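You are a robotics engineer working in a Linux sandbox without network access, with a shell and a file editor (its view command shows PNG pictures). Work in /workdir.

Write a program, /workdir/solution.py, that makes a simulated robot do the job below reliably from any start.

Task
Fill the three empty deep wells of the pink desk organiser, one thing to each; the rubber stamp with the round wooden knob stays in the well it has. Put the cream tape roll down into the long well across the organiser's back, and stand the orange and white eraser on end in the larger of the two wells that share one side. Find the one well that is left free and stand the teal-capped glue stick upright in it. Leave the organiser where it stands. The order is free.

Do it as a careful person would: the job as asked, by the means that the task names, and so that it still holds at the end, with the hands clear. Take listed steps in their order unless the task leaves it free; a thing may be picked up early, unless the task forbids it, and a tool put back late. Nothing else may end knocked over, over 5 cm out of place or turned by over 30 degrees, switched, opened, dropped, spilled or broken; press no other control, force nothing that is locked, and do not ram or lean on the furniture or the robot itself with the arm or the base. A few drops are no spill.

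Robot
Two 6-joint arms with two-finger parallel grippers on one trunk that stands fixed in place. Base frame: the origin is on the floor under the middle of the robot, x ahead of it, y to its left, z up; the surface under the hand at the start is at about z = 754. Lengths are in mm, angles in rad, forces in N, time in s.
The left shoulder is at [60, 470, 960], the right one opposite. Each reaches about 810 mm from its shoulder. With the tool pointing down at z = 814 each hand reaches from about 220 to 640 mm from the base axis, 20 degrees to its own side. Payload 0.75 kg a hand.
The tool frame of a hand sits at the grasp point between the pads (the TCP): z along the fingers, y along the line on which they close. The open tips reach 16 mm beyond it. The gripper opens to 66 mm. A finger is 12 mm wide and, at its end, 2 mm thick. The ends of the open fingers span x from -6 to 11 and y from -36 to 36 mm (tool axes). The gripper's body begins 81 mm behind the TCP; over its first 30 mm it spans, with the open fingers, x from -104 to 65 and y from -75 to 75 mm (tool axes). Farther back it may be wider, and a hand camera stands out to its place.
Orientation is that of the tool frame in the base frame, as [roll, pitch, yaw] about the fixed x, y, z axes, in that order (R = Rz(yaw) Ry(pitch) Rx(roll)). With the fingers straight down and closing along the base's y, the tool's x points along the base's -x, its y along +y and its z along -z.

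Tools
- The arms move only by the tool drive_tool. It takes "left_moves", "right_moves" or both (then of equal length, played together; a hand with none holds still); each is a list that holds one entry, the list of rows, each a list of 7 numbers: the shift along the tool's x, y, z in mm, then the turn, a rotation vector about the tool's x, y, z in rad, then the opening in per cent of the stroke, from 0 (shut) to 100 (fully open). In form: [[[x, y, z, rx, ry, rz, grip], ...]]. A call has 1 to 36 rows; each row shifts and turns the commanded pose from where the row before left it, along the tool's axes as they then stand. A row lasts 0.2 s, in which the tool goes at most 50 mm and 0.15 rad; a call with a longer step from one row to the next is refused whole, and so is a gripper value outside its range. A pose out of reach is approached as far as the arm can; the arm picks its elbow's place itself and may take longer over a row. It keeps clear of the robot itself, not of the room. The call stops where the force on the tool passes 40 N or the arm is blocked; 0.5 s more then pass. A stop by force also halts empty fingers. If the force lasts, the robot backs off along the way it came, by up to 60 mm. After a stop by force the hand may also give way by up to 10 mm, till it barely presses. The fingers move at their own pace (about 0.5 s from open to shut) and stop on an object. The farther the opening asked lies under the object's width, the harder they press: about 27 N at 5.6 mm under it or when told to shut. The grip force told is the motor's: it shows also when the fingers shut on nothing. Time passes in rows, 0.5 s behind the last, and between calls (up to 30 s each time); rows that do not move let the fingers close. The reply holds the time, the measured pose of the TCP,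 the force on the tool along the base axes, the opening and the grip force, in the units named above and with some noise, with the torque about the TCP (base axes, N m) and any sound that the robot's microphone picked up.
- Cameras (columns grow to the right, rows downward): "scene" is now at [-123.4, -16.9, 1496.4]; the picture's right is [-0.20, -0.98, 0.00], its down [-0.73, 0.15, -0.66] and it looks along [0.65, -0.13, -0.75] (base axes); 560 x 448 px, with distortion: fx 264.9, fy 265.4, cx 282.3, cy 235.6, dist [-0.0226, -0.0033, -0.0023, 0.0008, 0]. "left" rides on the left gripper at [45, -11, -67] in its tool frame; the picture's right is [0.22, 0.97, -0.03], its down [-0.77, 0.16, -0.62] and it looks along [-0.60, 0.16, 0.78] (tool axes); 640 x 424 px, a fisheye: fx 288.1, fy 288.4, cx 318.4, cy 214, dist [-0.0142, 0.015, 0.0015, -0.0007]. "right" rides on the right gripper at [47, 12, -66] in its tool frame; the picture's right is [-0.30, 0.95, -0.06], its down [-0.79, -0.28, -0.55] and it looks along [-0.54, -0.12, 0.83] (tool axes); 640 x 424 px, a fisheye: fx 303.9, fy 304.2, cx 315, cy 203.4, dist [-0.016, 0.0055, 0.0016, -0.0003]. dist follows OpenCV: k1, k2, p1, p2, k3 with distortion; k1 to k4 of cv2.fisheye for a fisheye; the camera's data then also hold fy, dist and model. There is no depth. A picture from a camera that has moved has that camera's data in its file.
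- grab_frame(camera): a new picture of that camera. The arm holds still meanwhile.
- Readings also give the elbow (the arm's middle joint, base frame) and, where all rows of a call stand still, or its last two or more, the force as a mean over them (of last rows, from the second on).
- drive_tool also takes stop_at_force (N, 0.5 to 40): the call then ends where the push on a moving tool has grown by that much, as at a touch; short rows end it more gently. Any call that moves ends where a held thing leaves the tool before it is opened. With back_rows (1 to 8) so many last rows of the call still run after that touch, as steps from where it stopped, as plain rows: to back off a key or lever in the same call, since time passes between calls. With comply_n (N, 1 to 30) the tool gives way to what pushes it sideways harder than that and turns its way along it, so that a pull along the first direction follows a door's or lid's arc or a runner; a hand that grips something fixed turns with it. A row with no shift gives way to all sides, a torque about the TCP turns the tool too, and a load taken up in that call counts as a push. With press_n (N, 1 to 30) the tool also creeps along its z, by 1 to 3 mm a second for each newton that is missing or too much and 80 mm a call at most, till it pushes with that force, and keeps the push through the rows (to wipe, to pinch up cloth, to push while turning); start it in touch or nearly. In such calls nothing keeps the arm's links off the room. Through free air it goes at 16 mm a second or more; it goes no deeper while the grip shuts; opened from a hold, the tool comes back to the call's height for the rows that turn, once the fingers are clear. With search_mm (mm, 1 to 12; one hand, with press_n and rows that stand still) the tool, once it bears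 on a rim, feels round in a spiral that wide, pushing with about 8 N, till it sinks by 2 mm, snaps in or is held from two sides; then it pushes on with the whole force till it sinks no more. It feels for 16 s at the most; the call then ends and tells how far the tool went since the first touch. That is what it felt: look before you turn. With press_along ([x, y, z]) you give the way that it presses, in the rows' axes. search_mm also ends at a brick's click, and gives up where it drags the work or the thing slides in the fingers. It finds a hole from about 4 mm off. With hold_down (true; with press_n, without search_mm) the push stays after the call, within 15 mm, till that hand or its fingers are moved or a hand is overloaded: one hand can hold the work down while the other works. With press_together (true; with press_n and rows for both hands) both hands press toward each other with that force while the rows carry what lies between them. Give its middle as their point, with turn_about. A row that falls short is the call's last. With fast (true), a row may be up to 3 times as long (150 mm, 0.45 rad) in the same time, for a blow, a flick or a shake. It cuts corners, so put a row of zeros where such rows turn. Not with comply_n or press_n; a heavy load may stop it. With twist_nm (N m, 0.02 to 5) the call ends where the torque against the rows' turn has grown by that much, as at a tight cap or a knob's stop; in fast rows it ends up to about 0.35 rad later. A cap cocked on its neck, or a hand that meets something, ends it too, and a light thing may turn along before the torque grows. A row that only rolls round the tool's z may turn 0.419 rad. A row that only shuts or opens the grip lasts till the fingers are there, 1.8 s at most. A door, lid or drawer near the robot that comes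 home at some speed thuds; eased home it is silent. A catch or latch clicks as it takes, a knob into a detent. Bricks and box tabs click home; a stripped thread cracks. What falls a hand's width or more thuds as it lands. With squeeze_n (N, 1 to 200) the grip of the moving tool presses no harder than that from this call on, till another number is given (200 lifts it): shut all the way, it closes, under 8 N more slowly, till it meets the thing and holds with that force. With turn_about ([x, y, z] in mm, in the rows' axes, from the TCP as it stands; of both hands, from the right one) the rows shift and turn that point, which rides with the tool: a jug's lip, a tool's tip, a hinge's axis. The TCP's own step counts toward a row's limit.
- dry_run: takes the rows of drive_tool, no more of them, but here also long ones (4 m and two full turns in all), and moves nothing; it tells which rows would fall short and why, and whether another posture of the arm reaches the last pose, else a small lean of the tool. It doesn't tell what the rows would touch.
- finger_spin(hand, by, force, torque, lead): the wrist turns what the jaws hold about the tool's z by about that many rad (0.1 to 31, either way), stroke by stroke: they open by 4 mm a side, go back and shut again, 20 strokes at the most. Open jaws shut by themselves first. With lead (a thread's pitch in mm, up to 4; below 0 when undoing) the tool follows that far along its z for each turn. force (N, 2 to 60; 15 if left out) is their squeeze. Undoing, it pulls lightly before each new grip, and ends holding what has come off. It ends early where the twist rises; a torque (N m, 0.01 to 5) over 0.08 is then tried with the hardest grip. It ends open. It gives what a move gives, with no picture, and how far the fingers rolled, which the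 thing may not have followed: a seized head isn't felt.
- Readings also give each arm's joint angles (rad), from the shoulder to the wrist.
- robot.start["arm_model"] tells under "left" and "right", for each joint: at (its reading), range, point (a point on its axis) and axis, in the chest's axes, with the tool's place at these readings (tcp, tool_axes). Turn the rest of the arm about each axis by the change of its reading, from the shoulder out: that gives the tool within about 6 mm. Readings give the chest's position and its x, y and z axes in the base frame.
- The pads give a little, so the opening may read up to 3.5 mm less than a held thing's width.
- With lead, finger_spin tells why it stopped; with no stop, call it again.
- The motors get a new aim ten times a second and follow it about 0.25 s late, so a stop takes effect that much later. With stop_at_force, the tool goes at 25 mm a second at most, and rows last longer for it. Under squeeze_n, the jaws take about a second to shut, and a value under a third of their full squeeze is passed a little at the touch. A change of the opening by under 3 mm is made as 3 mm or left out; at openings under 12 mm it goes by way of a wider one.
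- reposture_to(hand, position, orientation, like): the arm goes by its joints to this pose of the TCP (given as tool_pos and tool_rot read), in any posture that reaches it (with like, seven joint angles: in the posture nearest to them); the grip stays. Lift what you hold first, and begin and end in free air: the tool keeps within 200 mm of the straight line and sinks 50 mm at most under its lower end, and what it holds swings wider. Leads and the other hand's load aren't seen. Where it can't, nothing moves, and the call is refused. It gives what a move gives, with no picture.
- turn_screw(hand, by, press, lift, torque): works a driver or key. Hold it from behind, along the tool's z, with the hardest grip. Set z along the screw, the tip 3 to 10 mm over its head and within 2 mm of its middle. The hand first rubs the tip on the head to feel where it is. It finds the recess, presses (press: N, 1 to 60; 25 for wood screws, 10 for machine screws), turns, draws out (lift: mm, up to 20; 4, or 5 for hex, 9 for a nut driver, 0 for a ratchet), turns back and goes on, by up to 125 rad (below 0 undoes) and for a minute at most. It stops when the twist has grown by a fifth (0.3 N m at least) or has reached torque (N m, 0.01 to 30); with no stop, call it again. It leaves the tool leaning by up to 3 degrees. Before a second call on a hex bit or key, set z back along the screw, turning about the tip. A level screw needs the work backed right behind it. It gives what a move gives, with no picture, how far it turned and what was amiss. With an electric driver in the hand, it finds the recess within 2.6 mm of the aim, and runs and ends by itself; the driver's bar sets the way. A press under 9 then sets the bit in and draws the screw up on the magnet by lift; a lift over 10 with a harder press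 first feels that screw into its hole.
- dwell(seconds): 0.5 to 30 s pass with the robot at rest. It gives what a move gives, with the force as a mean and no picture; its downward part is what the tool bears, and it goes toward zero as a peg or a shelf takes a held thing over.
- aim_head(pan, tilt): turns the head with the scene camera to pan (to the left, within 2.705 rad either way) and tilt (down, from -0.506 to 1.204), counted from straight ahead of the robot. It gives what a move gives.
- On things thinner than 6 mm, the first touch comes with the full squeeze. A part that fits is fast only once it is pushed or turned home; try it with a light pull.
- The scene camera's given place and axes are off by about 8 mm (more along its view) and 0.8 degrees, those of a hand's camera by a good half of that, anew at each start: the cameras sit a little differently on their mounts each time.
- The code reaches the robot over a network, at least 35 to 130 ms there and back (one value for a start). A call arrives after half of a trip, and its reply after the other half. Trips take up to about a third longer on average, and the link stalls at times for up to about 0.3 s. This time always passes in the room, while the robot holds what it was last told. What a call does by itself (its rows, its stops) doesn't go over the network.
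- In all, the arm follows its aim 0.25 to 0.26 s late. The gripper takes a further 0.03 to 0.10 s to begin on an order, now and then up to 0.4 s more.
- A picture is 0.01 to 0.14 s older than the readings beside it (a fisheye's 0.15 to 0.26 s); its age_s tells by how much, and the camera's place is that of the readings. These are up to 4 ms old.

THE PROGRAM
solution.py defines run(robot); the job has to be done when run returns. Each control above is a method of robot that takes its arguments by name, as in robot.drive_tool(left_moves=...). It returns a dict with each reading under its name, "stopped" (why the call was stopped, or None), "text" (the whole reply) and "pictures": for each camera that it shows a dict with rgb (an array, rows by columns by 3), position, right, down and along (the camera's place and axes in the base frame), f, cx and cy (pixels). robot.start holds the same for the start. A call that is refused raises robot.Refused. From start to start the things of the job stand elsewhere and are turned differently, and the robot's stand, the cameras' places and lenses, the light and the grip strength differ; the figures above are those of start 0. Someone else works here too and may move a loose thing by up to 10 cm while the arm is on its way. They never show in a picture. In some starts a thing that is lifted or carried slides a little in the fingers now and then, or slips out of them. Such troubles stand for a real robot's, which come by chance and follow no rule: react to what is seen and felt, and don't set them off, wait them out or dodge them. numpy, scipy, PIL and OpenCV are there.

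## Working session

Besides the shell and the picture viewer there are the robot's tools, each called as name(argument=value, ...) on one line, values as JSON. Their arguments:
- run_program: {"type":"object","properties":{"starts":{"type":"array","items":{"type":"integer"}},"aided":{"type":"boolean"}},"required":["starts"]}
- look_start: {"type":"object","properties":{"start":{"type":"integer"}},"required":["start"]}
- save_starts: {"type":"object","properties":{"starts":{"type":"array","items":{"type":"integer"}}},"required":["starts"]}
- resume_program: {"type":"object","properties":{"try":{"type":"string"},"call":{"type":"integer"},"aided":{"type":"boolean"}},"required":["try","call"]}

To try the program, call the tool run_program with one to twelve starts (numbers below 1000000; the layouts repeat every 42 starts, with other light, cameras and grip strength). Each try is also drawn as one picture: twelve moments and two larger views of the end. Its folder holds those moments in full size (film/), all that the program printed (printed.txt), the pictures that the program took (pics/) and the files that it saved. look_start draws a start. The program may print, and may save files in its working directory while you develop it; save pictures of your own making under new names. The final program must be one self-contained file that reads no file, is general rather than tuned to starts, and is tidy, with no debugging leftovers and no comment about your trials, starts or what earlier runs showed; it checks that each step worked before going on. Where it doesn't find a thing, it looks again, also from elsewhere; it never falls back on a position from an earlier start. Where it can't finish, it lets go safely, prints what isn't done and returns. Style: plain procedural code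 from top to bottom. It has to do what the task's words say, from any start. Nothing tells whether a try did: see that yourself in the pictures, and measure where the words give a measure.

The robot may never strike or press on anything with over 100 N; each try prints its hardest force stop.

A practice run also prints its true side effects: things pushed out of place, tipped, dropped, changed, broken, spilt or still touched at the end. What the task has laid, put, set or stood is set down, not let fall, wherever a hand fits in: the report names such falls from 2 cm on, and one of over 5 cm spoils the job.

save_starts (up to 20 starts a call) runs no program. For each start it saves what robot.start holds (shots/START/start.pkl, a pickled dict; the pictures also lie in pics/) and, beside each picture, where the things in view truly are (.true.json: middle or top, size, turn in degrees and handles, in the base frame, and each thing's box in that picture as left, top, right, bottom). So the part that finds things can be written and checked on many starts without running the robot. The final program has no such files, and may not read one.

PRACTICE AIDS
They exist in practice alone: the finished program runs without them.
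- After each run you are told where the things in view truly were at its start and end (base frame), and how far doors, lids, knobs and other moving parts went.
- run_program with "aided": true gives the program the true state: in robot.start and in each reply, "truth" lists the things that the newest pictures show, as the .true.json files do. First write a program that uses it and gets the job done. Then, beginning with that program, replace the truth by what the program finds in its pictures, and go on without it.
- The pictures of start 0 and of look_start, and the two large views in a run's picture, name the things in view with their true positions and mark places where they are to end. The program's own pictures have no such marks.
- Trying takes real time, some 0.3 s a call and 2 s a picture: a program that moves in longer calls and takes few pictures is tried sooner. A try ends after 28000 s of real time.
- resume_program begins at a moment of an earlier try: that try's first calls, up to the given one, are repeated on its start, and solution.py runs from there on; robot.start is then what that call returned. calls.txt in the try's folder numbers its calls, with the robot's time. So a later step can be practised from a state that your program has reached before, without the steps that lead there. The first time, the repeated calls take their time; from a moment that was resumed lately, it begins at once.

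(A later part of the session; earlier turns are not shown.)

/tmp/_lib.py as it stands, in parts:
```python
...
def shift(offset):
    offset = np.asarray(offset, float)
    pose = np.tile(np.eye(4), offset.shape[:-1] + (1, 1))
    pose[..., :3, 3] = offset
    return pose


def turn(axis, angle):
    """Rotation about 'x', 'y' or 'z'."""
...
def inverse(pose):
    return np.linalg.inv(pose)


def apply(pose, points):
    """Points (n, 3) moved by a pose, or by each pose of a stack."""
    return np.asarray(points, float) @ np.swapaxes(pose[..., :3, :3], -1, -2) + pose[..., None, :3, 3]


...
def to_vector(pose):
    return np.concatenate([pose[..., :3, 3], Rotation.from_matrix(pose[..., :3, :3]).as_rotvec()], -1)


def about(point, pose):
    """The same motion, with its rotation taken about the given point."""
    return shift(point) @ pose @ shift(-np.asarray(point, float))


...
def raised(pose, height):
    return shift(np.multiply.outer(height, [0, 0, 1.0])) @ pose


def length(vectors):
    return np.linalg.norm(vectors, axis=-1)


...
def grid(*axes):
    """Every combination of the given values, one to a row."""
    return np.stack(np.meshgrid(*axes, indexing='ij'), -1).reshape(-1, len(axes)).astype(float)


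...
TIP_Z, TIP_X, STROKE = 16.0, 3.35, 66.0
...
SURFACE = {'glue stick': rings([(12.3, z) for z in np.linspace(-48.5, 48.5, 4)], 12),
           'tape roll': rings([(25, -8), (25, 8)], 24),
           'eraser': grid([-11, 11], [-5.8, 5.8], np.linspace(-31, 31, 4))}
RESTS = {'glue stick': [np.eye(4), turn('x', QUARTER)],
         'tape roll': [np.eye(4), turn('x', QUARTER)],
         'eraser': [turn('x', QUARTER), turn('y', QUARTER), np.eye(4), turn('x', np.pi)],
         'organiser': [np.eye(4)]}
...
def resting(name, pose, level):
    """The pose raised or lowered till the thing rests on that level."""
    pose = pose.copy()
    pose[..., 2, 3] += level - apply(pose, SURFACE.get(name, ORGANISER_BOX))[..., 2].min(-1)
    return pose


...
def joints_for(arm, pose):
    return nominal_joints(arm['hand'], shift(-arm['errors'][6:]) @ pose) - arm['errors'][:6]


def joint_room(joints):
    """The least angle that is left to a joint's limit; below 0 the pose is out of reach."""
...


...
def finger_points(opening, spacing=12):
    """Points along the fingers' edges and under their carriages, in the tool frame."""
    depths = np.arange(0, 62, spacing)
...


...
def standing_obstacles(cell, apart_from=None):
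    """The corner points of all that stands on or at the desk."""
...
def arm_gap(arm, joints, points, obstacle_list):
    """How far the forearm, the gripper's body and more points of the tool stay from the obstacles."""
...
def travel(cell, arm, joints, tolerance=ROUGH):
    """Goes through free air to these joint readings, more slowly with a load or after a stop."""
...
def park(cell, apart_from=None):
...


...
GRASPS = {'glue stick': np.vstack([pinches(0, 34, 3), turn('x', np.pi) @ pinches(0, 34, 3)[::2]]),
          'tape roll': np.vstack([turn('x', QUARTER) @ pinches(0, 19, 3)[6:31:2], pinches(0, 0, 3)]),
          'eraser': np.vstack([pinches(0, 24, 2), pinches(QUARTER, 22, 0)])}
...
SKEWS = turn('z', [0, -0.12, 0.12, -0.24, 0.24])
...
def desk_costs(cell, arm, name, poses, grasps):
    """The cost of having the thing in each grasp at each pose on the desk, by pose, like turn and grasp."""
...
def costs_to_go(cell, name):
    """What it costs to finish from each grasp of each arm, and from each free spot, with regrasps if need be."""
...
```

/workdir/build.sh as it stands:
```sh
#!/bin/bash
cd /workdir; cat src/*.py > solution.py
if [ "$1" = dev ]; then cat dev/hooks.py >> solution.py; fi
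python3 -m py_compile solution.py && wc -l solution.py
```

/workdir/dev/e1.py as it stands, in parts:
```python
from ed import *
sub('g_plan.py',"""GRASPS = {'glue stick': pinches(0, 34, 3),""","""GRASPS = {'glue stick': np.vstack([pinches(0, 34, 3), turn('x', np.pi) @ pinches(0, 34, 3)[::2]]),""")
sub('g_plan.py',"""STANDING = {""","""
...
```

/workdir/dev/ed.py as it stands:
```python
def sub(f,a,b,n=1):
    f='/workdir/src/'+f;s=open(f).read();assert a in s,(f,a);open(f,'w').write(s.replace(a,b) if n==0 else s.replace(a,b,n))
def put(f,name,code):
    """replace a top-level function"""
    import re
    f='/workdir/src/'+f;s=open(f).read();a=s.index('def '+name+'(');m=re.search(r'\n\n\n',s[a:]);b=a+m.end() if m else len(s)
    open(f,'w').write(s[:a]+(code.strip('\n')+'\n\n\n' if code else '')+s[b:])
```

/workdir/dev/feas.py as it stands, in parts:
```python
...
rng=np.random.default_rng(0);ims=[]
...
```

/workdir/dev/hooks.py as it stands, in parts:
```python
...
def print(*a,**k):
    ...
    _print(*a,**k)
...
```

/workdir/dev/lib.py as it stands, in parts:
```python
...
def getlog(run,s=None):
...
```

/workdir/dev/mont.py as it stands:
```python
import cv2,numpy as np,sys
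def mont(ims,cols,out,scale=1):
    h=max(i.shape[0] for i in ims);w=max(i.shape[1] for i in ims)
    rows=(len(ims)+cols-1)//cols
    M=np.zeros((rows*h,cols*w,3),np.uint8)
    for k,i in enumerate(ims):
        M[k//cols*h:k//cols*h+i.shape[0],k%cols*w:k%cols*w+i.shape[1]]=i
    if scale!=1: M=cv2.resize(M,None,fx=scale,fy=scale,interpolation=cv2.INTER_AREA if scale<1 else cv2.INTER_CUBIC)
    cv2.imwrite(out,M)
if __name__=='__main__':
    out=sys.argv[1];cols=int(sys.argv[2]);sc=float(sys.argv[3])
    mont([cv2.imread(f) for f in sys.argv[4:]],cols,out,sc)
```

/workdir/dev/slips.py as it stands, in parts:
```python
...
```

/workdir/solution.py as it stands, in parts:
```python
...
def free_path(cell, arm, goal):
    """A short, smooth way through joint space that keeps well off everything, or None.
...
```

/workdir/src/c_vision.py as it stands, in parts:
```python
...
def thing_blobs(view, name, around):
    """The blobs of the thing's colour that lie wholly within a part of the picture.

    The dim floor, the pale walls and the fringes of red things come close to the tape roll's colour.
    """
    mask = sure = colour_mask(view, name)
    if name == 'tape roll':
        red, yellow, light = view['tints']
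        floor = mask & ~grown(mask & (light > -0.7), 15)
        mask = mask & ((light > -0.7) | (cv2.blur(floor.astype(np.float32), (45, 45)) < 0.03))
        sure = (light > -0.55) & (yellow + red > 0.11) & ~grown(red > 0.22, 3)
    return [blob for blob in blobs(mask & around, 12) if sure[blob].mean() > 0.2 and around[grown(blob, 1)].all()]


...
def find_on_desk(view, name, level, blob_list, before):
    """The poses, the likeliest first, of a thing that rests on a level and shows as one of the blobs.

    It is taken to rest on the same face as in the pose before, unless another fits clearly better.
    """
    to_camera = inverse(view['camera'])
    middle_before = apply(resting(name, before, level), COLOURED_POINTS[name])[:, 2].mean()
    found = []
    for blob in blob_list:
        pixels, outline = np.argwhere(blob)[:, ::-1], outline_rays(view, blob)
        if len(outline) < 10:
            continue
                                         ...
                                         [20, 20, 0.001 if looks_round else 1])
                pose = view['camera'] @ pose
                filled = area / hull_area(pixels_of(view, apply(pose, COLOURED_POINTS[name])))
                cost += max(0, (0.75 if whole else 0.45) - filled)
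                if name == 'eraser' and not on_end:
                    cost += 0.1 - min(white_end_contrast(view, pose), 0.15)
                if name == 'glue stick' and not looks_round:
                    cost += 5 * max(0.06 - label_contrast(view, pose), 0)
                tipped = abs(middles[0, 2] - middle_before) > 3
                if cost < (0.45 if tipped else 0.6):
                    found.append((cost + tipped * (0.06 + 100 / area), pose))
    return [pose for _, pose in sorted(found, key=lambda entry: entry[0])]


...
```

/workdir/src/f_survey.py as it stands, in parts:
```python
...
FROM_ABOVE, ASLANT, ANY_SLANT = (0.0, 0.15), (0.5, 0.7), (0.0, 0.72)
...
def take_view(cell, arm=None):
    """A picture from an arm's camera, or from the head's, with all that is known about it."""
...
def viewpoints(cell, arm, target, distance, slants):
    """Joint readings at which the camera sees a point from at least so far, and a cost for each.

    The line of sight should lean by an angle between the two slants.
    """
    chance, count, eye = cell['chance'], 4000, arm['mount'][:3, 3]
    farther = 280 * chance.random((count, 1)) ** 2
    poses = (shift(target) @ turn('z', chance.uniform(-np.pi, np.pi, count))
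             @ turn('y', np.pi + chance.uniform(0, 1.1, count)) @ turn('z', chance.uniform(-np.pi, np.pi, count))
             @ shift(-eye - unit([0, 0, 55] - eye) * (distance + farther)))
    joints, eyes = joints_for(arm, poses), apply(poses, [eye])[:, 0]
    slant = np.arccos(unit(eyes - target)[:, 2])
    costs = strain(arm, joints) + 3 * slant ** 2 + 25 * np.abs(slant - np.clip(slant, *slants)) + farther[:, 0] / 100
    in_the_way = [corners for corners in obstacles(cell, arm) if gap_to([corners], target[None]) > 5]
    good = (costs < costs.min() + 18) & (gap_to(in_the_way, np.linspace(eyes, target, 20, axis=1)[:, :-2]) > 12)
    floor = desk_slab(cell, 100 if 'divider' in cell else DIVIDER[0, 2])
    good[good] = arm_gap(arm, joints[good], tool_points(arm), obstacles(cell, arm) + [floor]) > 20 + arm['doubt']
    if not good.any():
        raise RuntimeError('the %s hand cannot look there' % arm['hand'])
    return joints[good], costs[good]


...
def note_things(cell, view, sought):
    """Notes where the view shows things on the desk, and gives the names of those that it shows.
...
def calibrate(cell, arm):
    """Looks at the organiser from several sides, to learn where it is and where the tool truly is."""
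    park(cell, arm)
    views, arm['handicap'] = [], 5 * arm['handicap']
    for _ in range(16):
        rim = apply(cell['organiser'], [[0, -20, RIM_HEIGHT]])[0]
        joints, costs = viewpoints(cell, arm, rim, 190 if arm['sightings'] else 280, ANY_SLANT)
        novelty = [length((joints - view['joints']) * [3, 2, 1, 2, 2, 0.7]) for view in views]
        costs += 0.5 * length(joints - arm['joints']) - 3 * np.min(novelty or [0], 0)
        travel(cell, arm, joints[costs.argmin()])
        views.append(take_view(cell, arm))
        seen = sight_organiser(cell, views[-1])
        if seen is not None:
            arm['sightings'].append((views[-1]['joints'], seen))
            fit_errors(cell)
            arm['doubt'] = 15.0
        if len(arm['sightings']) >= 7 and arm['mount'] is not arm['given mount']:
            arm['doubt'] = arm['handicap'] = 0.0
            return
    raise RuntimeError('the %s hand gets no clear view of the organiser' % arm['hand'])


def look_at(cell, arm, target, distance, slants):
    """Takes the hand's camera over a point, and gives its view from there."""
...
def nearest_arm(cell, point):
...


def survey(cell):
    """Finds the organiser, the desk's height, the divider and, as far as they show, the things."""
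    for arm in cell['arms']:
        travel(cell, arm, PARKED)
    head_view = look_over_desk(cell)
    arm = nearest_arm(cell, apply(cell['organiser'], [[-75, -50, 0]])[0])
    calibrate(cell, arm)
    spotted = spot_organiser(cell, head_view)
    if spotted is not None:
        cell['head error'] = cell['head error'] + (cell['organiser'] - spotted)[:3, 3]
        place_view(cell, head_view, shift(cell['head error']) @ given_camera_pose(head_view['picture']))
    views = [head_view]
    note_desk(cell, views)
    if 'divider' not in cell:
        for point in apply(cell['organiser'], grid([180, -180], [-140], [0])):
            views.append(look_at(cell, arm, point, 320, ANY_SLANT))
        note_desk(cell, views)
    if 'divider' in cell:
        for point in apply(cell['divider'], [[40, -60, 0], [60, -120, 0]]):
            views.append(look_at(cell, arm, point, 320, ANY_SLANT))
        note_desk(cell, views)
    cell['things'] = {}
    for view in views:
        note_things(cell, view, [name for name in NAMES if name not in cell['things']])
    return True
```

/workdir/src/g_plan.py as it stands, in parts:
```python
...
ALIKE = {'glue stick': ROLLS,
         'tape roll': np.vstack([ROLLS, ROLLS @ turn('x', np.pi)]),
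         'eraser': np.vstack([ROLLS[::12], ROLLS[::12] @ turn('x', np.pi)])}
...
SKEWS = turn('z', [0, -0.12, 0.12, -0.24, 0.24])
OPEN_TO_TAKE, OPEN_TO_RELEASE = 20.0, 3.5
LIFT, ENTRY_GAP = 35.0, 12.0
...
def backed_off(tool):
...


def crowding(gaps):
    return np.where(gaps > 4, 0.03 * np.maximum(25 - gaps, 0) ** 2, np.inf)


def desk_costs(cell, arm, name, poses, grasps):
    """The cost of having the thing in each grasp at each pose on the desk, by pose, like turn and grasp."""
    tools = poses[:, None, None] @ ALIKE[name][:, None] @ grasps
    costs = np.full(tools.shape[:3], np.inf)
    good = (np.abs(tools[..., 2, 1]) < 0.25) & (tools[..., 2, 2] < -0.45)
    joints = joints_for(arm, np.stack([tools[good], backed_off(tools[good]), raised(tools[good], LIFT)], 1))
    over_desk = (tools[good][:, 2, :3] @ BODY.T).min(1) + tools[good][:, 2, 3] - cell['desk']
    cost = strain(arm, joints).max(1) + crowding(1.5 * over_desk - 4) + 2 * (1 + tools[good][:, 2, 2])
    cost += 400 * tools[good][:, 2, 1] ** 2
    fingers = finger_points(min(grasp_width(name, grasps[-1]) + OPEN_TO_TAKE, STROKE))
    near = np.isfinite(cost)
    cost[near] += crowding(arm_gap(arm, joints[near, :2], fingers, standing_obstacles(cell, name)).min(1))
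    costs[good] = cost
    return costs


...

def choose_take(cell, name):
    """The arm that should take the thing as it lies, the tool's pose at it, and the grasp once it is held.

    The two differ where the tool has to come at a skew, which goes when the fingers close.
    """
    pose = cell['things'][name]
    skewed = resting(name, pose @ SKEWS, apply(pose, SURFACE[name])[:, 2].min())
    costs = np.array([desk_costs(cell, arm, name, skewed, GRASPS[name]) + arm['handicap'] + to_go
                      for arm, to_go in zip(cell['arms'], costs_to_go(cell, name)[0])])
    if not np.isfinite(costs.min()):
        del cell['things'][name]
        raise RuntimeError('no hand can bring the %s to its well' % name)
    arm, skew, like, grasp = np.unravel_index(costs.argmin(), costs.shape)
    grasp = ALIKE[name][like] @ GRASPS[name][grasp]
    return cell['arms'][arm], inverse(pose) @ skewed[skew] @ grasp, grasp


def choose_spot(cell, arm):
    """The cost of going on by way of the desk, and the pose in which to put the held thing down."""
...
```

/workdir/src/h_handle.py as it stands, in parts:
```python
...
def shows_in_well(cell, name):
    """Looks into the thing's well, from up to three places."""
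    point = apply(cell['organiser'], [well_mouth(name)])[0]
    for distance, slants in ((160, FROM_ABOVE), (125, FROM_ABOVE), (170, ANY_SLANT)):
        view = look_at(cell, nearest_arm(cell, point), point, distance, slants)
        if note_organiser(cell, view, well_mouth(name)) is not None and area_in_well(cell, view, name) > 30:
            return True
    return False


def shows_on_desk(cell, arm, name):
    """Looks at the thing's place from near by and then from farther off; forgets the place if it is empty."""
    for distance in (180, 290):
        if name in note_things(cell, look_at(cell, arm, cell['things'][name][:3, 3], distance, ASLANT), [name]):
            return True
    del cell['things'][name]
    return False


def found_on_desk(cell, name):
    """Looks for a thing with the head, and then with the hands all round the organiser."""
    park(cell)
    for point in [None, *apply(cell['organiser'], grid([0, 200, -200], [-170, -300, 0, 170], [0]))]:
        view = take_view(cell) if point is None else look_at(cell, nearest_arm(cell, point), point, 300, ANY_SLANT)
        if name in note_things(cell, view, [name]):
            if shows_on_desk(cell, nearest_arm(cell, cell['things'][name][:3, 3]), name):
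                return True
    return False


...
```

```bash
cd /workdir/dev && cat > /tmp/e.py <<'E'
from ed import *
sub('c_vision.py','sure[blob].mean() > 0.2 and','sure[blob].mean() > 0.04 and')
sub('c_vision.py','''    It is taken to rest on the same face as in the pose before, unless another fits clearly better.''','''    It is taken to rest near the pose before and on the same face, unless another pose fits clearly better.''')
sub('c_vision.py','''                tipped = abs(middles[0, 2] - middle_before) > 3
''','''                tipped, far = abs(middles[0, 2] - middle_before) > 3, length((pose - before)[:2, 3]) > 130
''')
sub('c_vision.py','(0.06 + 100 / area), pose))','(0.06 + 100 / area) + 0.2 * far, pose))')
sub('f_survey.py','''    if not good.any():
        raise RuntimeError('the %s hand cannot look there' % arm['hand'])
''','')
sub('f_survey.py','''280, ANY_SLANT)
        novelty''','''280, ANY_SLANT)
        if not len(joints):
            break
        novelty''')
put('f_survey.py','look_at','''
def views_of(cell, arm, target, ways):
    """Takes the hand's camera over a point and yields its view, for each distance and slants that it can manage."""
    if arm['doubt']:
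        calibrate(cell, arm)
    park(cell, arm)
    for distance, slants in ways:
        joints, costs = viewpoints(cell, arm, target, distance, slants)
        if len(joints):
            travel(cell, arm, joints[np.argmin(costs + length(joints - arm['joints']))])
            yield take_view(cell, arm)
''')
sub('f_survey.py','views.append(look_at(cell, arm, point, 320, ANY_SLANT))','views += views_of(cell, arm, point, [(320, ANY_SLANT)])',0)
sub('h_handle.py','''    for distance, slants in ((160, FROM_ABOVE), (125, FROM_ABOVE), (170, ANY_SLANT)):
        view = look_at(cell, nearest_arm(cell, point), point, distance, slants)
''','''    ways = [(160, FROM_ABOVE), (125, FROM_ABOVE), (170, ANY_SLANT)]
    for view in views_of(cell, nearest_arm(cell, point), point, ways):
''')
sub('h_handle.py','''    for distance in (180, 290):
        if name in note_things(cell, look_at(cell, arm, cell['things'][name][:3, 3], distance, ASLANT), [name]):
''','''    for view in views_of(cell, arm, cell['things'][name][:3, 3], [(180, ASLANT), (290, ASLANT)]):
        if name in note_things(cell, view, [name]):
''')
sub('h_handle.py','''    for point in [None, *apply(cell['organiser'], grid([0, 200, -200], [-170, -300, 0, 170], [0]))]:
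        view = take_view(cell) if point is None else look_at(cell, nearest_arm(cell, point), point, 300, ANY_SLANT)
''','''    points = apply(cell['organiser'], grid([0, 200, -200], [-170, -300, 0, 170], [0]))
    hand_views = [views_of(cell, nearest_arm(cell, point), point, [(300, ANY_SLANT)]) for point in points]
    for view in itertools.chain([take_view(cell)], *hand_views):
''')
E
PYTHONPATH=. python /tmp/e.py; grep -n look_at ../src/*.py; python slips.py 12 13 14 15 16 17 18 19 20 21 23 24 25 26 27 30; grep -h -c "opening 0.0" ../runs/0{12,13,14,15,16,17,18,19,20,23,24,25,26,27,30}_*/debug.txt | paste -sd+ | bc; cat ../runs/0{12,13,14,15,16,17,18,19,20,22,23,24,25,26,27,28,29,30}_*/printed.txt | sort | uniq -c | sort -rn | head -20
```

```text
012_start71 123 calls since grip 4 rows 20 in row 7  w 20.9 tool at [ 232. -105.  159.] [('e', array([220., -23.,   8.]))]
013_start2 135 calls since grip 2 rows 10 in row 6  w 20.9 tool at [ 237. -123.   46.] [('e', array([ 207., -125.,    8.]))]
014_start10 42 calls since grip 4 rows 21 in row 11 w 23.0 tool at [ -16. -194.  264.] [('t', array([  50., -239.,   11.])), ('g', array([  12., -153.,   15.])), ('e', array([ 253., -244.,    8.]))]
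014_start10 83 calls since grip 4 rows 20 in row 8  w 23.5 tool at [  36. -189.  101.] [('t', array([  50., -239.,   11.])), ('g', array([  31., -149.,   15.])), ('e', array([ 253., -244.,    8.]))]
015_start34 107 calls since grip 2 rows 10 in row 8  w 21.0 tool at [ 106. -183.   56.] [('e', array([ 104., -197.,    7.]))]
015_start34 129 calls since grip 4 rows 25 in row 11 w 21.0 tool at [  34. -201.   78.] [('e', array([  72., -188.,    7.]))]
015_start34 174 calls since grip 2 rows 10 in row 8  w 21.0 tool at [ -88. -200.   53.] [('e', array([-114., -200.,    7.]))]
015_start36 137 calls since grip 4 rows 28 in row 7  w 20.8 tool at [ 175. -256.   91.] [('e', array([ 180., -279.,    9.]))]
015_start36 162 calls since grip 2 rows 10 in row 8  w 20.8 tool at [ 160. -249.   57.] [('e', array([ 172., -273.,    9.]))]
017_start205 133 calls since grip 2 rows 10 in row 8  w 20.8 tool at [ 241. -256.   43.] [('e', array([ 273., -262.,    8.]))]
018_start213 133 calls since grip 2 rows 10 in row 7  w 20.9 tool at [ 297. -279.   50.] [('e', array([ 268., -284.,    8.]))]
018_start213 151 calls since grip 2 rows 10 in row 9  w 20.9 tool at [ 297. -279.   54.] [('e', array([ 272., -282.,    8.]))]
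018_start213 166 calls since grip 2 rows 10 in row 9  w 20.9 tool at [ 240. -288.   52.] [('e', array([ 267., -282.,    8.]))]
018_start214 83 calls since grip 2 rows 10 in row 8  w 15.4 tool at [-122. -212.   87.] [('t', array([ -89., -205.,    9.])), ('e', array([ 112., -254.,    7.]))]
018_start215 80 calls since grip 2 rows 10 in row 7  w 15.4 tool at [-147. -137.   79.] [('t', array([-157., -150.,   26.])), ('e', array([ 207., -191.,    7.]))]
018_start220 137 calls since grip 4 rows 27 in row 9  w 20.7 tool at [ 177. -286.   83.] []
020_start230 127 calls since grip 2 rows 10 in row 9  w 21.0 tool at [ 145. -198.   58.] [('e', array([ 116., -210.,    6.]))]
020_start234 114 calls since grip 4 rows 26 in row 7  w 21.0 tool at [ 109. -184.   72.] [('e', array([ 100., -206.,    6.]))]
026_start2042 119 calls since grip 2 rows 10 in row 9  w 20.8 tool at [  63. -168.   58.] [('e', array([  58., -147.,    9.]))]
     86 Setback: the left arm has no free way.
     33 Setback: no hand can bring the eraser to its well.
     30 Setback: the right hand is held back.
     28 Setback: the tape roll has moved.
     24 Setback: the tape roll slid in the fingers.
     24 Setback: the right hand cannot look there.
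     23 Setback: the eraser slipped out of the fingers.
     17 Setback: the eraser has moved.
     14 Trying again: there is no place for the tape roll
     14 Trying again: there is no place for the eraser
     11 Trying again: the eraser slid in the fingers
     10 Setback: the left hand cannot look there.
      8 Trying again: there is no place for the glue stick
      7 Trying again: the tape roll slid in the fingers
      7 Trying again: the glue stick slid in the fingers
      7 Setback: the eraser slid in the fingers.
      6 Setback: the eraser is nowhere in view.
      5 Setback: the tape roll is not where it was.
      5 Setback: the left hand is held back.
      4 Trying again: the left hand is held upbash: bc: command not found
```

```bash
cd /workdir/dev && cat > /tmp/a.py <<'E'
import sys;sys.path.insert(0,'/workdir/dev')
from lib import *
D=getlog(30,3021);c=dict(D['cell']);O=c['organiser'];v=to_vector(inverse(O)@c['divider']);print('divider',v[:2],np.degrees(v[5]))
P=resting('eraser',O@shift([-195,-19,0])@turn('z',np.radians(8+90))@RESTS['eraser'][0],c['desk']);print((inverse(O)@P).round(2))
c['things']={'eraser':P};arm=c['arms'][0];rng=np.random.default_rng(0);N=150000
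s=rng.uniform(-29,29,N);sk=rng.uniform(-.8,.8,N);fl=rng.integers(2,size=N)*np.pi;pit=rng.uniform(-1,1,N);roll=rng.uniform(-.8,.8,N);h=rng.uniform(4,8,N)
T=O@shift([-195,-19,0])@turn('z',np.radians(8))@shift(np.c_[s,0*s,h])@turn('z',sk+fl)@turn('x',roll)@turn('y',np.pi+pit)@shift([-TIP_X,0,-TIP_Z])
J=joints_for(arm,T);ok=joint_room(J)>0
g=np.full(N,-99.);g[ok]=arm_gap(arm,J[ok],finger_points(42),standing_obstacles(c,'eraser'))
for msk,lab in ((np.abs(sk)<.25)&(np.abs(roll)<.05),'plain'),((np.abs(roll)<.05),'skew'),((np.abs(roll)<.25),'roll.25'),(ok,'any'):
    i=np.argmax(np.where(msk,g,-999));print(lab,'gap %.1f s %.0f skew %.2f flip %.0f pitch %.2f roll %.2f h %.1f'%(g[i],s[i],sk[i],fl[i],pit[i],roll[i],h[i]))
E
python /tmp/a.py; cat feas.py | head -30
```

```text
divider [-272.59365032  -63.44804101] 17.974326616191973
[[  -0.14   -0.      0.99 -195.  ]
 [   0.99   -0.      0.14  -19.  ]
 [  -0.      1.      0.      5.8 ]
 [   0.      0.      0.      1.  ]]
plain gap 13.8 s 29 skew -0.04 flip 0 pitch -0.15 roll -0.04 h 7.5
skew gap 16.1 s 28 skew -0.45 flip 0 pitch -0.21 roll -0.04 h 7.9
roll.25 gap 17.5 s 27 skew -0.59 flip 0 pitch -0.35 roll -0.18 h 7.6
any gap 17.5 s 27 skew -0.59 flip 0 pitch -0.35 roll -0.18 h 7.6
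from lib import *
import lib
rng=np.random.default_rng(0);ims=[]
for a in sys.argv[2:]:
    r,s=a.split(':');D=getlog(int(r),s);c=D['cell'];c['well costs']={}
    if 'map' in c: lib.desk_map=lambda *a:c['map'];note_desk(c,[])
    for arm in c['arms']: arm['joints']=PARKED;arm['holds']=None
    O=inverse(c['map frame']);px=lambda P:np.array([(int(x/2.5+180),int(80-y/2.5)) for x,y,z in apply(O,P)],np.int32)
    for name,rest in (('glue stick',1),('eraser',0),('tape roll',0),('tape roll',1)):
        im=np.ascontiguousarray(np.rot90(np.dstack([(c['from edge']>0).astype(np.uint8)*230]*3))[100:])
        c['things']={}
        for o in standing_obstacles(c): cv2.fillConvexPoly(im,cv2.convexHull(px(o)),(90,90,90))
        G=costs_to_go(c,name);lib.costs_to_go,old=(lambda *a:G),lib.costs_to_go;k=0;N=[0,0,0]
        while k<110:
            P=resting(name,c['organiser']@shift([rng.uniform(-280,300),rng.uniform(-330,60),0])@turn('z',rng.uniform(0,6.3))@RESTS[name][rest],c['desk'])
            c['things']={};S=apply(P,SURFACE[name]);g=gap_to(standing_obstacles(c),S)
            if g<0 or on_map(c,'from edge',S).min()<5 or g>70 and rng.random()<.6 or apply(inverse(c['divider']),S)[:,0].min()<0: continue
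            k+=1;c['things']={name:P}
            try: ok=int(choose_take(c,name) is not None)
            except RuntimeError: ok=0
            if not ok and 'choose_push' in globals():
                c['things']={name:P}
                try: q=choose_push(c,name);ok=2;cv2.line(im,*px([q[1][:3,3],q[2][:3,3]]).tolist(),(255,150,100),1)
                except RuntimeError: pass
            N[ok]+=1
            cv2.polylines(im,[cv2.convexHull(px(S))],True,[(0,0,255),(0,170,0),(255,0,0)][ok],1)
            if name=='glue stick': cv2.circle(im,px(apply(P,[[0,0,38]]))[0].tolist(),3,[(0,0,255),(0,170,0),(255,0,0)][ok],-1)
        lib.costs_to_go=old;cv2.putText(im,a+' '+str(N),(5,20),0,.5,(0,120,255),2);ims.append(im)
mont(ims,4,sys.argv[1],1)
```

```bash
cd /workdir/dev && cat > /tmp/a.py <<'E'
import sys;sys.path.insert(0,'/workdir/dev')
from lib import *
D=getlog(30,3021);c=dict(D['cell']);O=c['organiser'];name='eraser';div=c['divider']
P=resting('eraser',O@shift([-195,-19,0])@turn('z',np.radians(8+90))@RESTS['eraser'][0],c['desk'])
for dx in (0,3,6,10):
    c['divider']=div@shift([dx,0,0])
    c['things']={'eraser':P};arm=c['arms'][0]
    skewed = resting(name, P @ SKEWS, c['desk'])
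    C=desk_costs(c,arm,name,skewed,GRASPS[name]);G=costs_to_go(c,name)[0][0]
    print(dx,np.isfinite(C).sum(),C.min(),(C+G).min())
E
python /tmp/a.py; python feas.py /tmp/a.png 30:3021 30:3024 30:3026
```

```text
0 0 inf inf
3 0 inf inf
6 0 inf inf
10 0 inf inf
```

View /tmp/a.png

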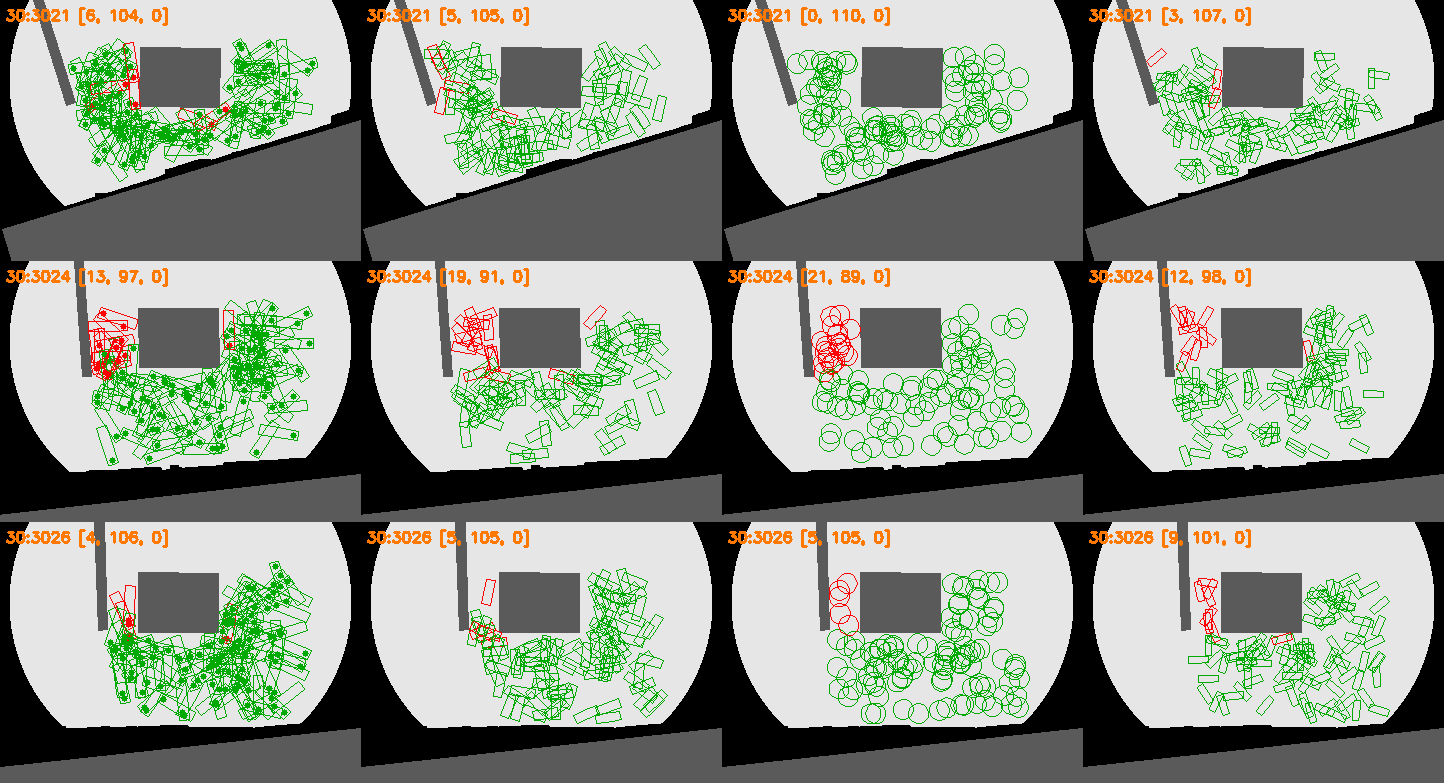

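```bash
cd /workdir/dev && cat > /tmp/e.py <<'E'
from ed import *
sub('g_plan.py','''OPEN_TO_TAKE, OPEN_TO_RELEASE''','''TWISTS = (0, -0.25, 0.25, -0.5, 0.5)
OPEN_TO_TAKE, OPEN_TO_RELEASE''')
sub('g_plan.py','''def crowding(''','''def twisted(tools, angle):
    """Tool poses turned about the vertical through their fingertips."""
    return about(apply(tools, [[TIP_X, 0, TIP_Z]])[..., 0, :], turn('z', angle)) @ tools if angle else tools


def crowding(''')
sub('g_plan.py','def desk_costs(cell, arm, name, poses, grasps):','def desk_costs(cell, arm, name, poses, grasps, twist=0):')
sub('g_plan.py','tools = poses[:, None, None] @ ALIKE[name][:, None] @ grasps','tools = twisted(poses[:, None, None] @ ALIKE[name][:, None] @ grasps, twist)')
put('g_plan.py','choose_take','''
def choose_take(cell, name):
    """The arm that should take the thing as it lies, the tool's pose at it, and the grasp once it is held.

    The two differ where the tool has to come at a skew or with a twist, which go when the fingers close.
    """
    pose, from_grasp = cell['things'][name], costs_to_go(cell, name)[0]
    skewed = resting(name, pose @ SKEWS, apply(pose, SURFACE[name])[:, 2].min())
    for twist in TWISTS:
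        costs = np.array([desk_costs(cell, arm, name, skewed, GRASPS[name], twist) + arm['handicap'] + to_go
                          for arm, to_go in zip(cell['arms'], from_grasp)])
        if np.isfinite(costs.min()):
            arm, skew, like, grasp = np.unravel_index(costs.argmin(), costs.shape)
            grasp = ALIKE[name][like] @ GRASPS[name][grasp]
            return cell['arms'][arm], inverse(pose) @ twisted(skewed[skew] @ grasp, twist), grasp
    del cell['things'][name]
    raise RuntimeError('no hand can bring the %s to its well' % name)
''')
E
PYTHONPATH=. python /tmp/e.py; cat > /tmp/a.py <<'E'
import sys;sys.path.insert(0,'/workdir/dev')
from lib import *
D=getlog(30,3021);c=dict(D['cell']);O=c['organiser'];name='eraser';div=c['divider']
P=resting('eraser',O@shift([-195,-19,0])@turn('z',np.radians(8+90))@RESTS['eraser'][0],c['desk'])
for dx in (0,3,6,10):
    c['divider']=div@shift([dx,0,0])
    c['things']={'eraser':P};arm=c['arms'][0]
    skewed = resting(name, P @ SKEWS, c['desk']);G=costs_to_go(c,name)[0][0]
    print(dx,[(desk_costs(c,arm,name,skewed,GRASPS[name],t)+G).min().round() for t in TWISTS])
c['divider']=div
for t in TWISTS:
    T=twisted(skewed[:,None,None]@ALIKE[name][:,None]@GRASPS[name],t).reshape(-1,4,4);T=T[(np.abs(T[:,2,1])<.25)&(T[:,2,2]<-.45)]
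    J=joints_for(arm,np.stack([T,backed_off(T),raised(T,35)],1));g=arm_gap(arm,J,finger_points(42),standing_obstacles(c,name));r=joint_room(J).min(1)
    i=np.argmax(np.where(r>0,g[:,0],-99));print(t,g[i].round(1),r[i].round(2),T[i,2,:3].round(2))
E
python /tmp/a.py; python feas.py /tmp/a.png 30:3021 30:3024 30:3026
```

```text
0 [np.float64(inf), np.float64(inf), np.float64(inf), np.float64(inf), np.float64(inf)]
3 [np.float64(inf), np.float64(inf), np.float64(inf), np.float64(inf), np.float64(inf)]
6 [np.float64(inf), np.float64(inf), np.float64(inf), np.float64(inf), np.float64(inf)]
10 [np.float64(inf), np.float64(inf), np.float64(inf), np.float64(inf), np.float64(inf)]
0 [ 2.8 26.8 23.6] 0.5 [-0. -0. -1.]
-0.25 [ 2.8 25.9 24.8] 0.5 [-0. -0. -1.]
0.25 [ 2.8 26.8 14.9] 0.51 [-0. -0. -1.]
-0.5 [ 3.4 16.7 18.8] 0.32 [-0.    0.12 -0.99]
0.5 [ 3.4 19.9 18.3] 0.52 [-0.   -0.12 -0.99]
```

View /tmp/a.png

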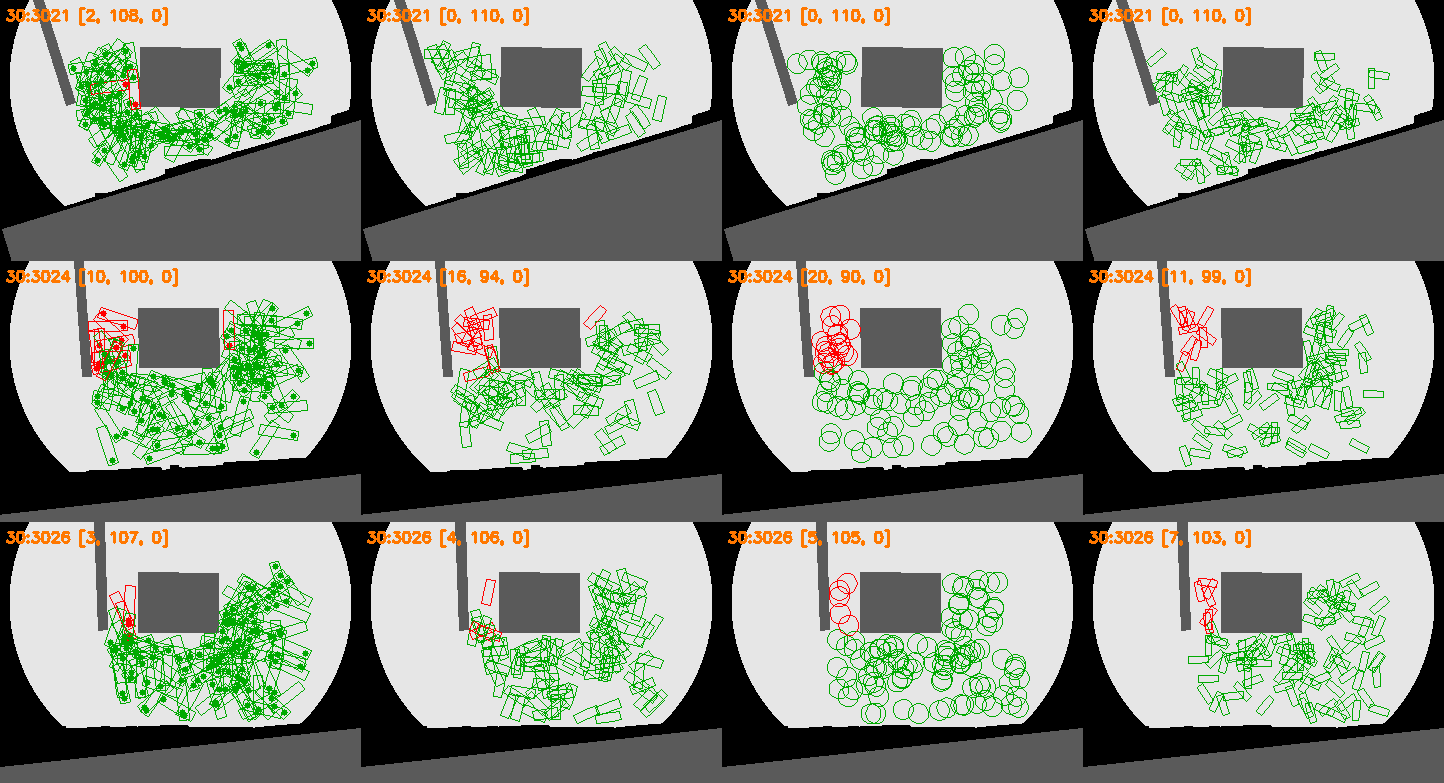

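```bash
cd /workdir/dev && cat > /tmp/e.py <<'E'
from ed import *
sub('g_plan.py','TWISTS = (0, -0.25, 0.25, -0.5, 0.5)','TWISTS, LEANS = (0, -0.25, 0.25, -0.5, 0.5), (0, -0.3, 0.3)')
put('g_plan.py','choose_take','''
def choose_take(cell, name):
    """The arm that should take the thing as it lies, the tool's pose at it, and the grasp once it is held.

    The two differ where the tool has to come at a skew or with a twist, which go when the fingers
    close. Twists and further leans are for places too tight for the plain grasps.
    """
    pose, from_grasp = cell['things'][name], costs_to_go(cell, name)[0]
    skewed = resting(name, pose @ SKEWS, apply(pose, SURFACE[name])[:, 2].min())
    least, choice = np.inf, None
    for twist, lean in grid(TWISTS, LEANS):
        grasps = GRASPS[name] @ about([TIP_X, 0, TIP_Z], turn('y', lean))
        costs = np.array([desk_costs(cell, arm, name, skewed, grasps, twist) + arm['handicap'] + to_go
                          for arm, to_go in zip(cell['arms'], from_grasp)]) + 20 * abs(twist)
        if costs.min() < least:
            arm, skew, like, grasp = np.unravel_index(costs.argmin(), costs.shape)
            least, grasp = costs.min(), ALIKE[name][like] @ grasps[grasp]
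            choice = cell['arms'][arm], inverse(pose) @ twisted(skewed[skew] @ grasp, twist), grasp
            if twist == lean == 0:
                break
    if choice is None:
        del cell['things'][name]
        raise RuntimeError('no hand can bring the %s to its well' % name)
    return choice
''')
E
PYTHONPATH=. python /tmp/e.py; cat > /tmp/a.py <<'E'
import sys;sys.path.insert(0,'/workdir/dev')
from lib import *
D=getlog(30,3021);c=dict(D['cell']);O=c['organiser'];name='eraser';div=c['divider']
P=resting('eraser',O@shift([-195,-19,0])@turn('z',np.radians(8+90))@RESTS['eraser'][0],c['desk'])
for dx in (0,6,12):
    c['divider']=div@shift([dx,0,0]);c['things']={'eraser':P};t=time.time()
    arm,a,g=choose_take(c,name);T=P@a;J=joints_for(arm,np.stack([T,backed_off(T),raised(T,35)]))
    print(dx,arm['hand'],T[2,:3].round(2),arm_gap(arm,J,finger_points(42),standing_obstacles(c,name)).round(1),'%.1fs'%(time.time()-t),'path',free_path(c,arm,J[1]) is not None)
E
python /tmp/a.py; cd ..; bash build.sh dev; echo "TWISTS,LEANS=(-0.5,0.5),(0,)" >> solution.py
```

```text
0 left [-0.13 -0.   -0.99] [11.7  8.2 12.6] 0.8s path True
6 left [-0.04 -0.   -1.  ] [ 5.7 15.7 17. ] 0.8s path True
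12 left [-0.04 -0.   -1.  ] [ 5.7  9.7 11. ] 0.8s path True
1817 solution.py
```

run_program(starts=[3023,3028,3029,3030], aided=true)

```text
start 3023: the program ran to its end; ended at 422 s after 176 calls; force stops 0; side effects: none; picture: runs/031_start3023/film.png
truly, at the start (base frame, mm): tape roll middle [460.0, -52.0, 762.0], turned 70.0 degrees; glue stick middle [332.0, 119.0, 803.0], turned 41.0 degrees; pink organiser small well top [543.0, 66.0, 758.0], turned -98.0 degrees; eraser middle [410.0, -148.0, 760.0], turned -142.0 degrees; rubber stamp middle [554.0, -83.0, 797.0], turned -8.0 degrees; upper drawer of the pink organiser middle [552.0, -9.0, 810.0], slid to 0.0 (shut 0.0, open 72.0); lower drawer of the pink organiser middle [552.0, -9.0, 771.0], slid to 0.0 (shut 0.0, open 72.0); desk organiser middle [585.0, -14.0, 804.0], turned -98.0 degrees; printed sheet middle [645.0, -315.0, 755.0], its own corners [[494.0, -214.0, 754.0], [499.0, -423.0, 756.0], [796.0, -416.0, 763.0], [791.0, -207.0, 754.0]], 100% lying open
truly, at the end (base frame, mm): tape roll middle [635.0, -65.0, 783.0], turned -101.0 degrees; glue stick middle [543.0, 67.0, 807.0], turned 22.0 degrees; pink organiser small well top [543.0, 68.0, 758.0], turned -98.0 degrees; eraser middle [595.0, 55.0, 789.0], turned 171.0 degrees; pink organiser square well top [590.0, 62.0, 758.0], turned -98.0 degrees
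truly, parts that move: upper drawer of the pink organiser slides from 0 (shut) to 72 (open) mm: 0 at the start, 0 to 0 on the way, 0 at the end; lower drawer of the pink organiser slides from 0 (shut) to 72 (open) mm: 0 at the start, 0 to 0 on the way, 0 at the end

start 3028: the program ran to its end; ended at 330 s after 145 calls; force stops 0; side effects: none; picture: runs/031_start3028/film.png
truly, at the start (base frame, mm): tape roll middle [361.0, 162.0, 761.0], turned -106.0 degrees; glue stick middle [423.0, 141.0, 801.0], turned -147.0 degrees; pink organiser small well top [474.0, 197.0, 757.0], turned -84.0 degrees; eraser middle [296.0, -9.0, 759.0], turned -174.0 degrees; upper drawer of the pink organiser middle [501.0, 126.0, 809.0], slid to 0.0 (shut 0.0, open 72.0); rubber stamp middle [520.0, 55.0, 796.0], turned 6.0 degrees; lower drawer of the pink organiser middle [501.0, 126.0, 770.0], slid to 0.0 (shut 0.0, open 72.0); desk organiser middle [534.0, 130.0, 803.0], turned -84.0 degrees
truly, at the end (base frame, mm): tape roll middle [589.0, 167.0, 782.0], turned 90.0 degrees; pink organiser long well top [581.0, 135.0, 757.0], turned -83.0 degrees; glue stick middle [473.0, 196.0, 805.0], turned 32.0 degrees; pink organiser small well top [473.0, 196.0, 757.0], turned -83.0 degrees; eraser middle [520.0, 200.0, 788.0], turned -7.0 degrees
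truly, parts that move: upper drawer of the pink organiser slides from 0 (shut) to 72 (open) mm: 0 at the start, 0 to 0 on the way, 0 at the end; lower drawer of the pink organiser slides from 0 (shut) to 72 (open) mm: 0 at the start, 0 to 0 on the way, 0 at the end

start 3029: the program ran to its end; ended at 446 s after 189 calls; force stops 0; side effects: none; picture: runs/031_start3029/film.png
truly, at the start (base frame, mm): tape roll middle [379.0, 10.0, 762.0], turned -131.0 degrees; glue stick middle [273.0, 142.0, 803.0], turned 79.0 degrees; pink organiser small well top [453.0, 91.0, 758.0], turned -89.0 degrees; eraser middle [311.0, -190.0, 760.0], turned 94.0 degrees; rubber stamp middle [486.0, -55.0, 797.0], turned 1.0 degrees; upper drawer of the pink organiser middle [473.0, 18.0, 810.0], slid to 0.0 (shut 0.0, open 72.0); lower drawer of the pink organiser middle [473.0, 18.0, 771.0], slid to 0.0 (shut 0.0, open 72.0); desk organiser middle [507.0, 18.0, 804.0], turned -89.0 degrees; printed sheet middle [648.0, -262.0, 755.0], its own corners [[489.0, -174.0, 754.0], [511.0, -382.0, 756.0], [806.0, -350.0, 763.0], [784.0, -142.0, 754.0]], 100% lying open
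truly, at the end (base frame, mm): tape roll middle [550.0, 44.0, 783.0], turned 104.0 degrees; pink organiser long well top [552.0, 21.0, 758.0], turned -88.0 degrees; glue stick middle [453.0, 93.0, 807.0], turned 62.0 degrees; pink organiser small well top [449.0, 90.0, 758.0], turned -88.0 degrees; eraser middle [495.0, 92.0, 789.0], turned -11.0 degrees
truly, parts that move: upper drawer of the pink organiser slides from 0 (shut) to 72 (open) mm: 0 at the start, 0 to 0 on the way, 0 at the end; lower drawer of the pink organiser slides from 0 (shut) to 72 (open) mm: 0 at the start, 0 to 0 on the way, 0 at the end
Setback: the glue stick slipped out of the fingers.

start 3030: the program ran to its end; ended at 410 s after 171 calls; force stops 0; side effects: none; picture: runs/031_start3030/film.png
truly, at the start (base frame, mm): tape roll middle [273.0, -115.0, 751.0], turned 86.0 degrees; glue stick middle [250.0, 206.0, 791.0], turned 90.0 degrees; pink organiser small well top [390.0, 61.0, 747.0], turned -83.0 degrees; eraser middle [382.0, -201.0, 749.0], turned 118.0 degrees; upper drawer of the pink organiser middle [418.0, -10.0, 799.0], slid to 0.0 (shut 0.0, open 72.0); rubber stamp middle [438.0, -81.0, 786.0], turned 7.0 degrees; desk organiser middle [451.0, -6.0, 793.0], turned -83.0 degrees; lower drawer of the pink organiser middle [418.0, -10.0, 759.0], slid to 0.0 (shut 0.0, open 72.0); printed sheet middle [578.0, -297.0, 744.0], its own corners [[425.0, -199.0, 743.0], [435.0, -409.0, 745.0], [731.0, -395.0, 752.0], [722.0, -186.0, 743.0]], 100% lying open
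truly, at the end (base frame, mm): tape roll middle [513.0, -24.0, 772.0], turned -83.0 degrees; pink organiser long well top [500.0, 0.0, 747.0], turned -82.0 degrees; glue stick middle [392.0, 57.0, 795.0], turned 122.0 degrees; pink organiser small well top [390.0, 59.0, 747.0], turned -82.0 degrees; eraser middle [439.0, 65.0, 778.0], turned 2.0 degrees
truly, parts that move: upper drawer of the pink organiser slides from 0 (shut) to 72 (open) mm: 0 at the start, 0 to 0 on the way, 0 at the end; lower drawer of the pink organiser slides from 0 (shut) to 72 (open) mm: 0 at the start, 0 to 0 on the way, 0 at the end
```

```bash
cd /workdir && bash build.sh dev
```

```text
1817 solution.py
```

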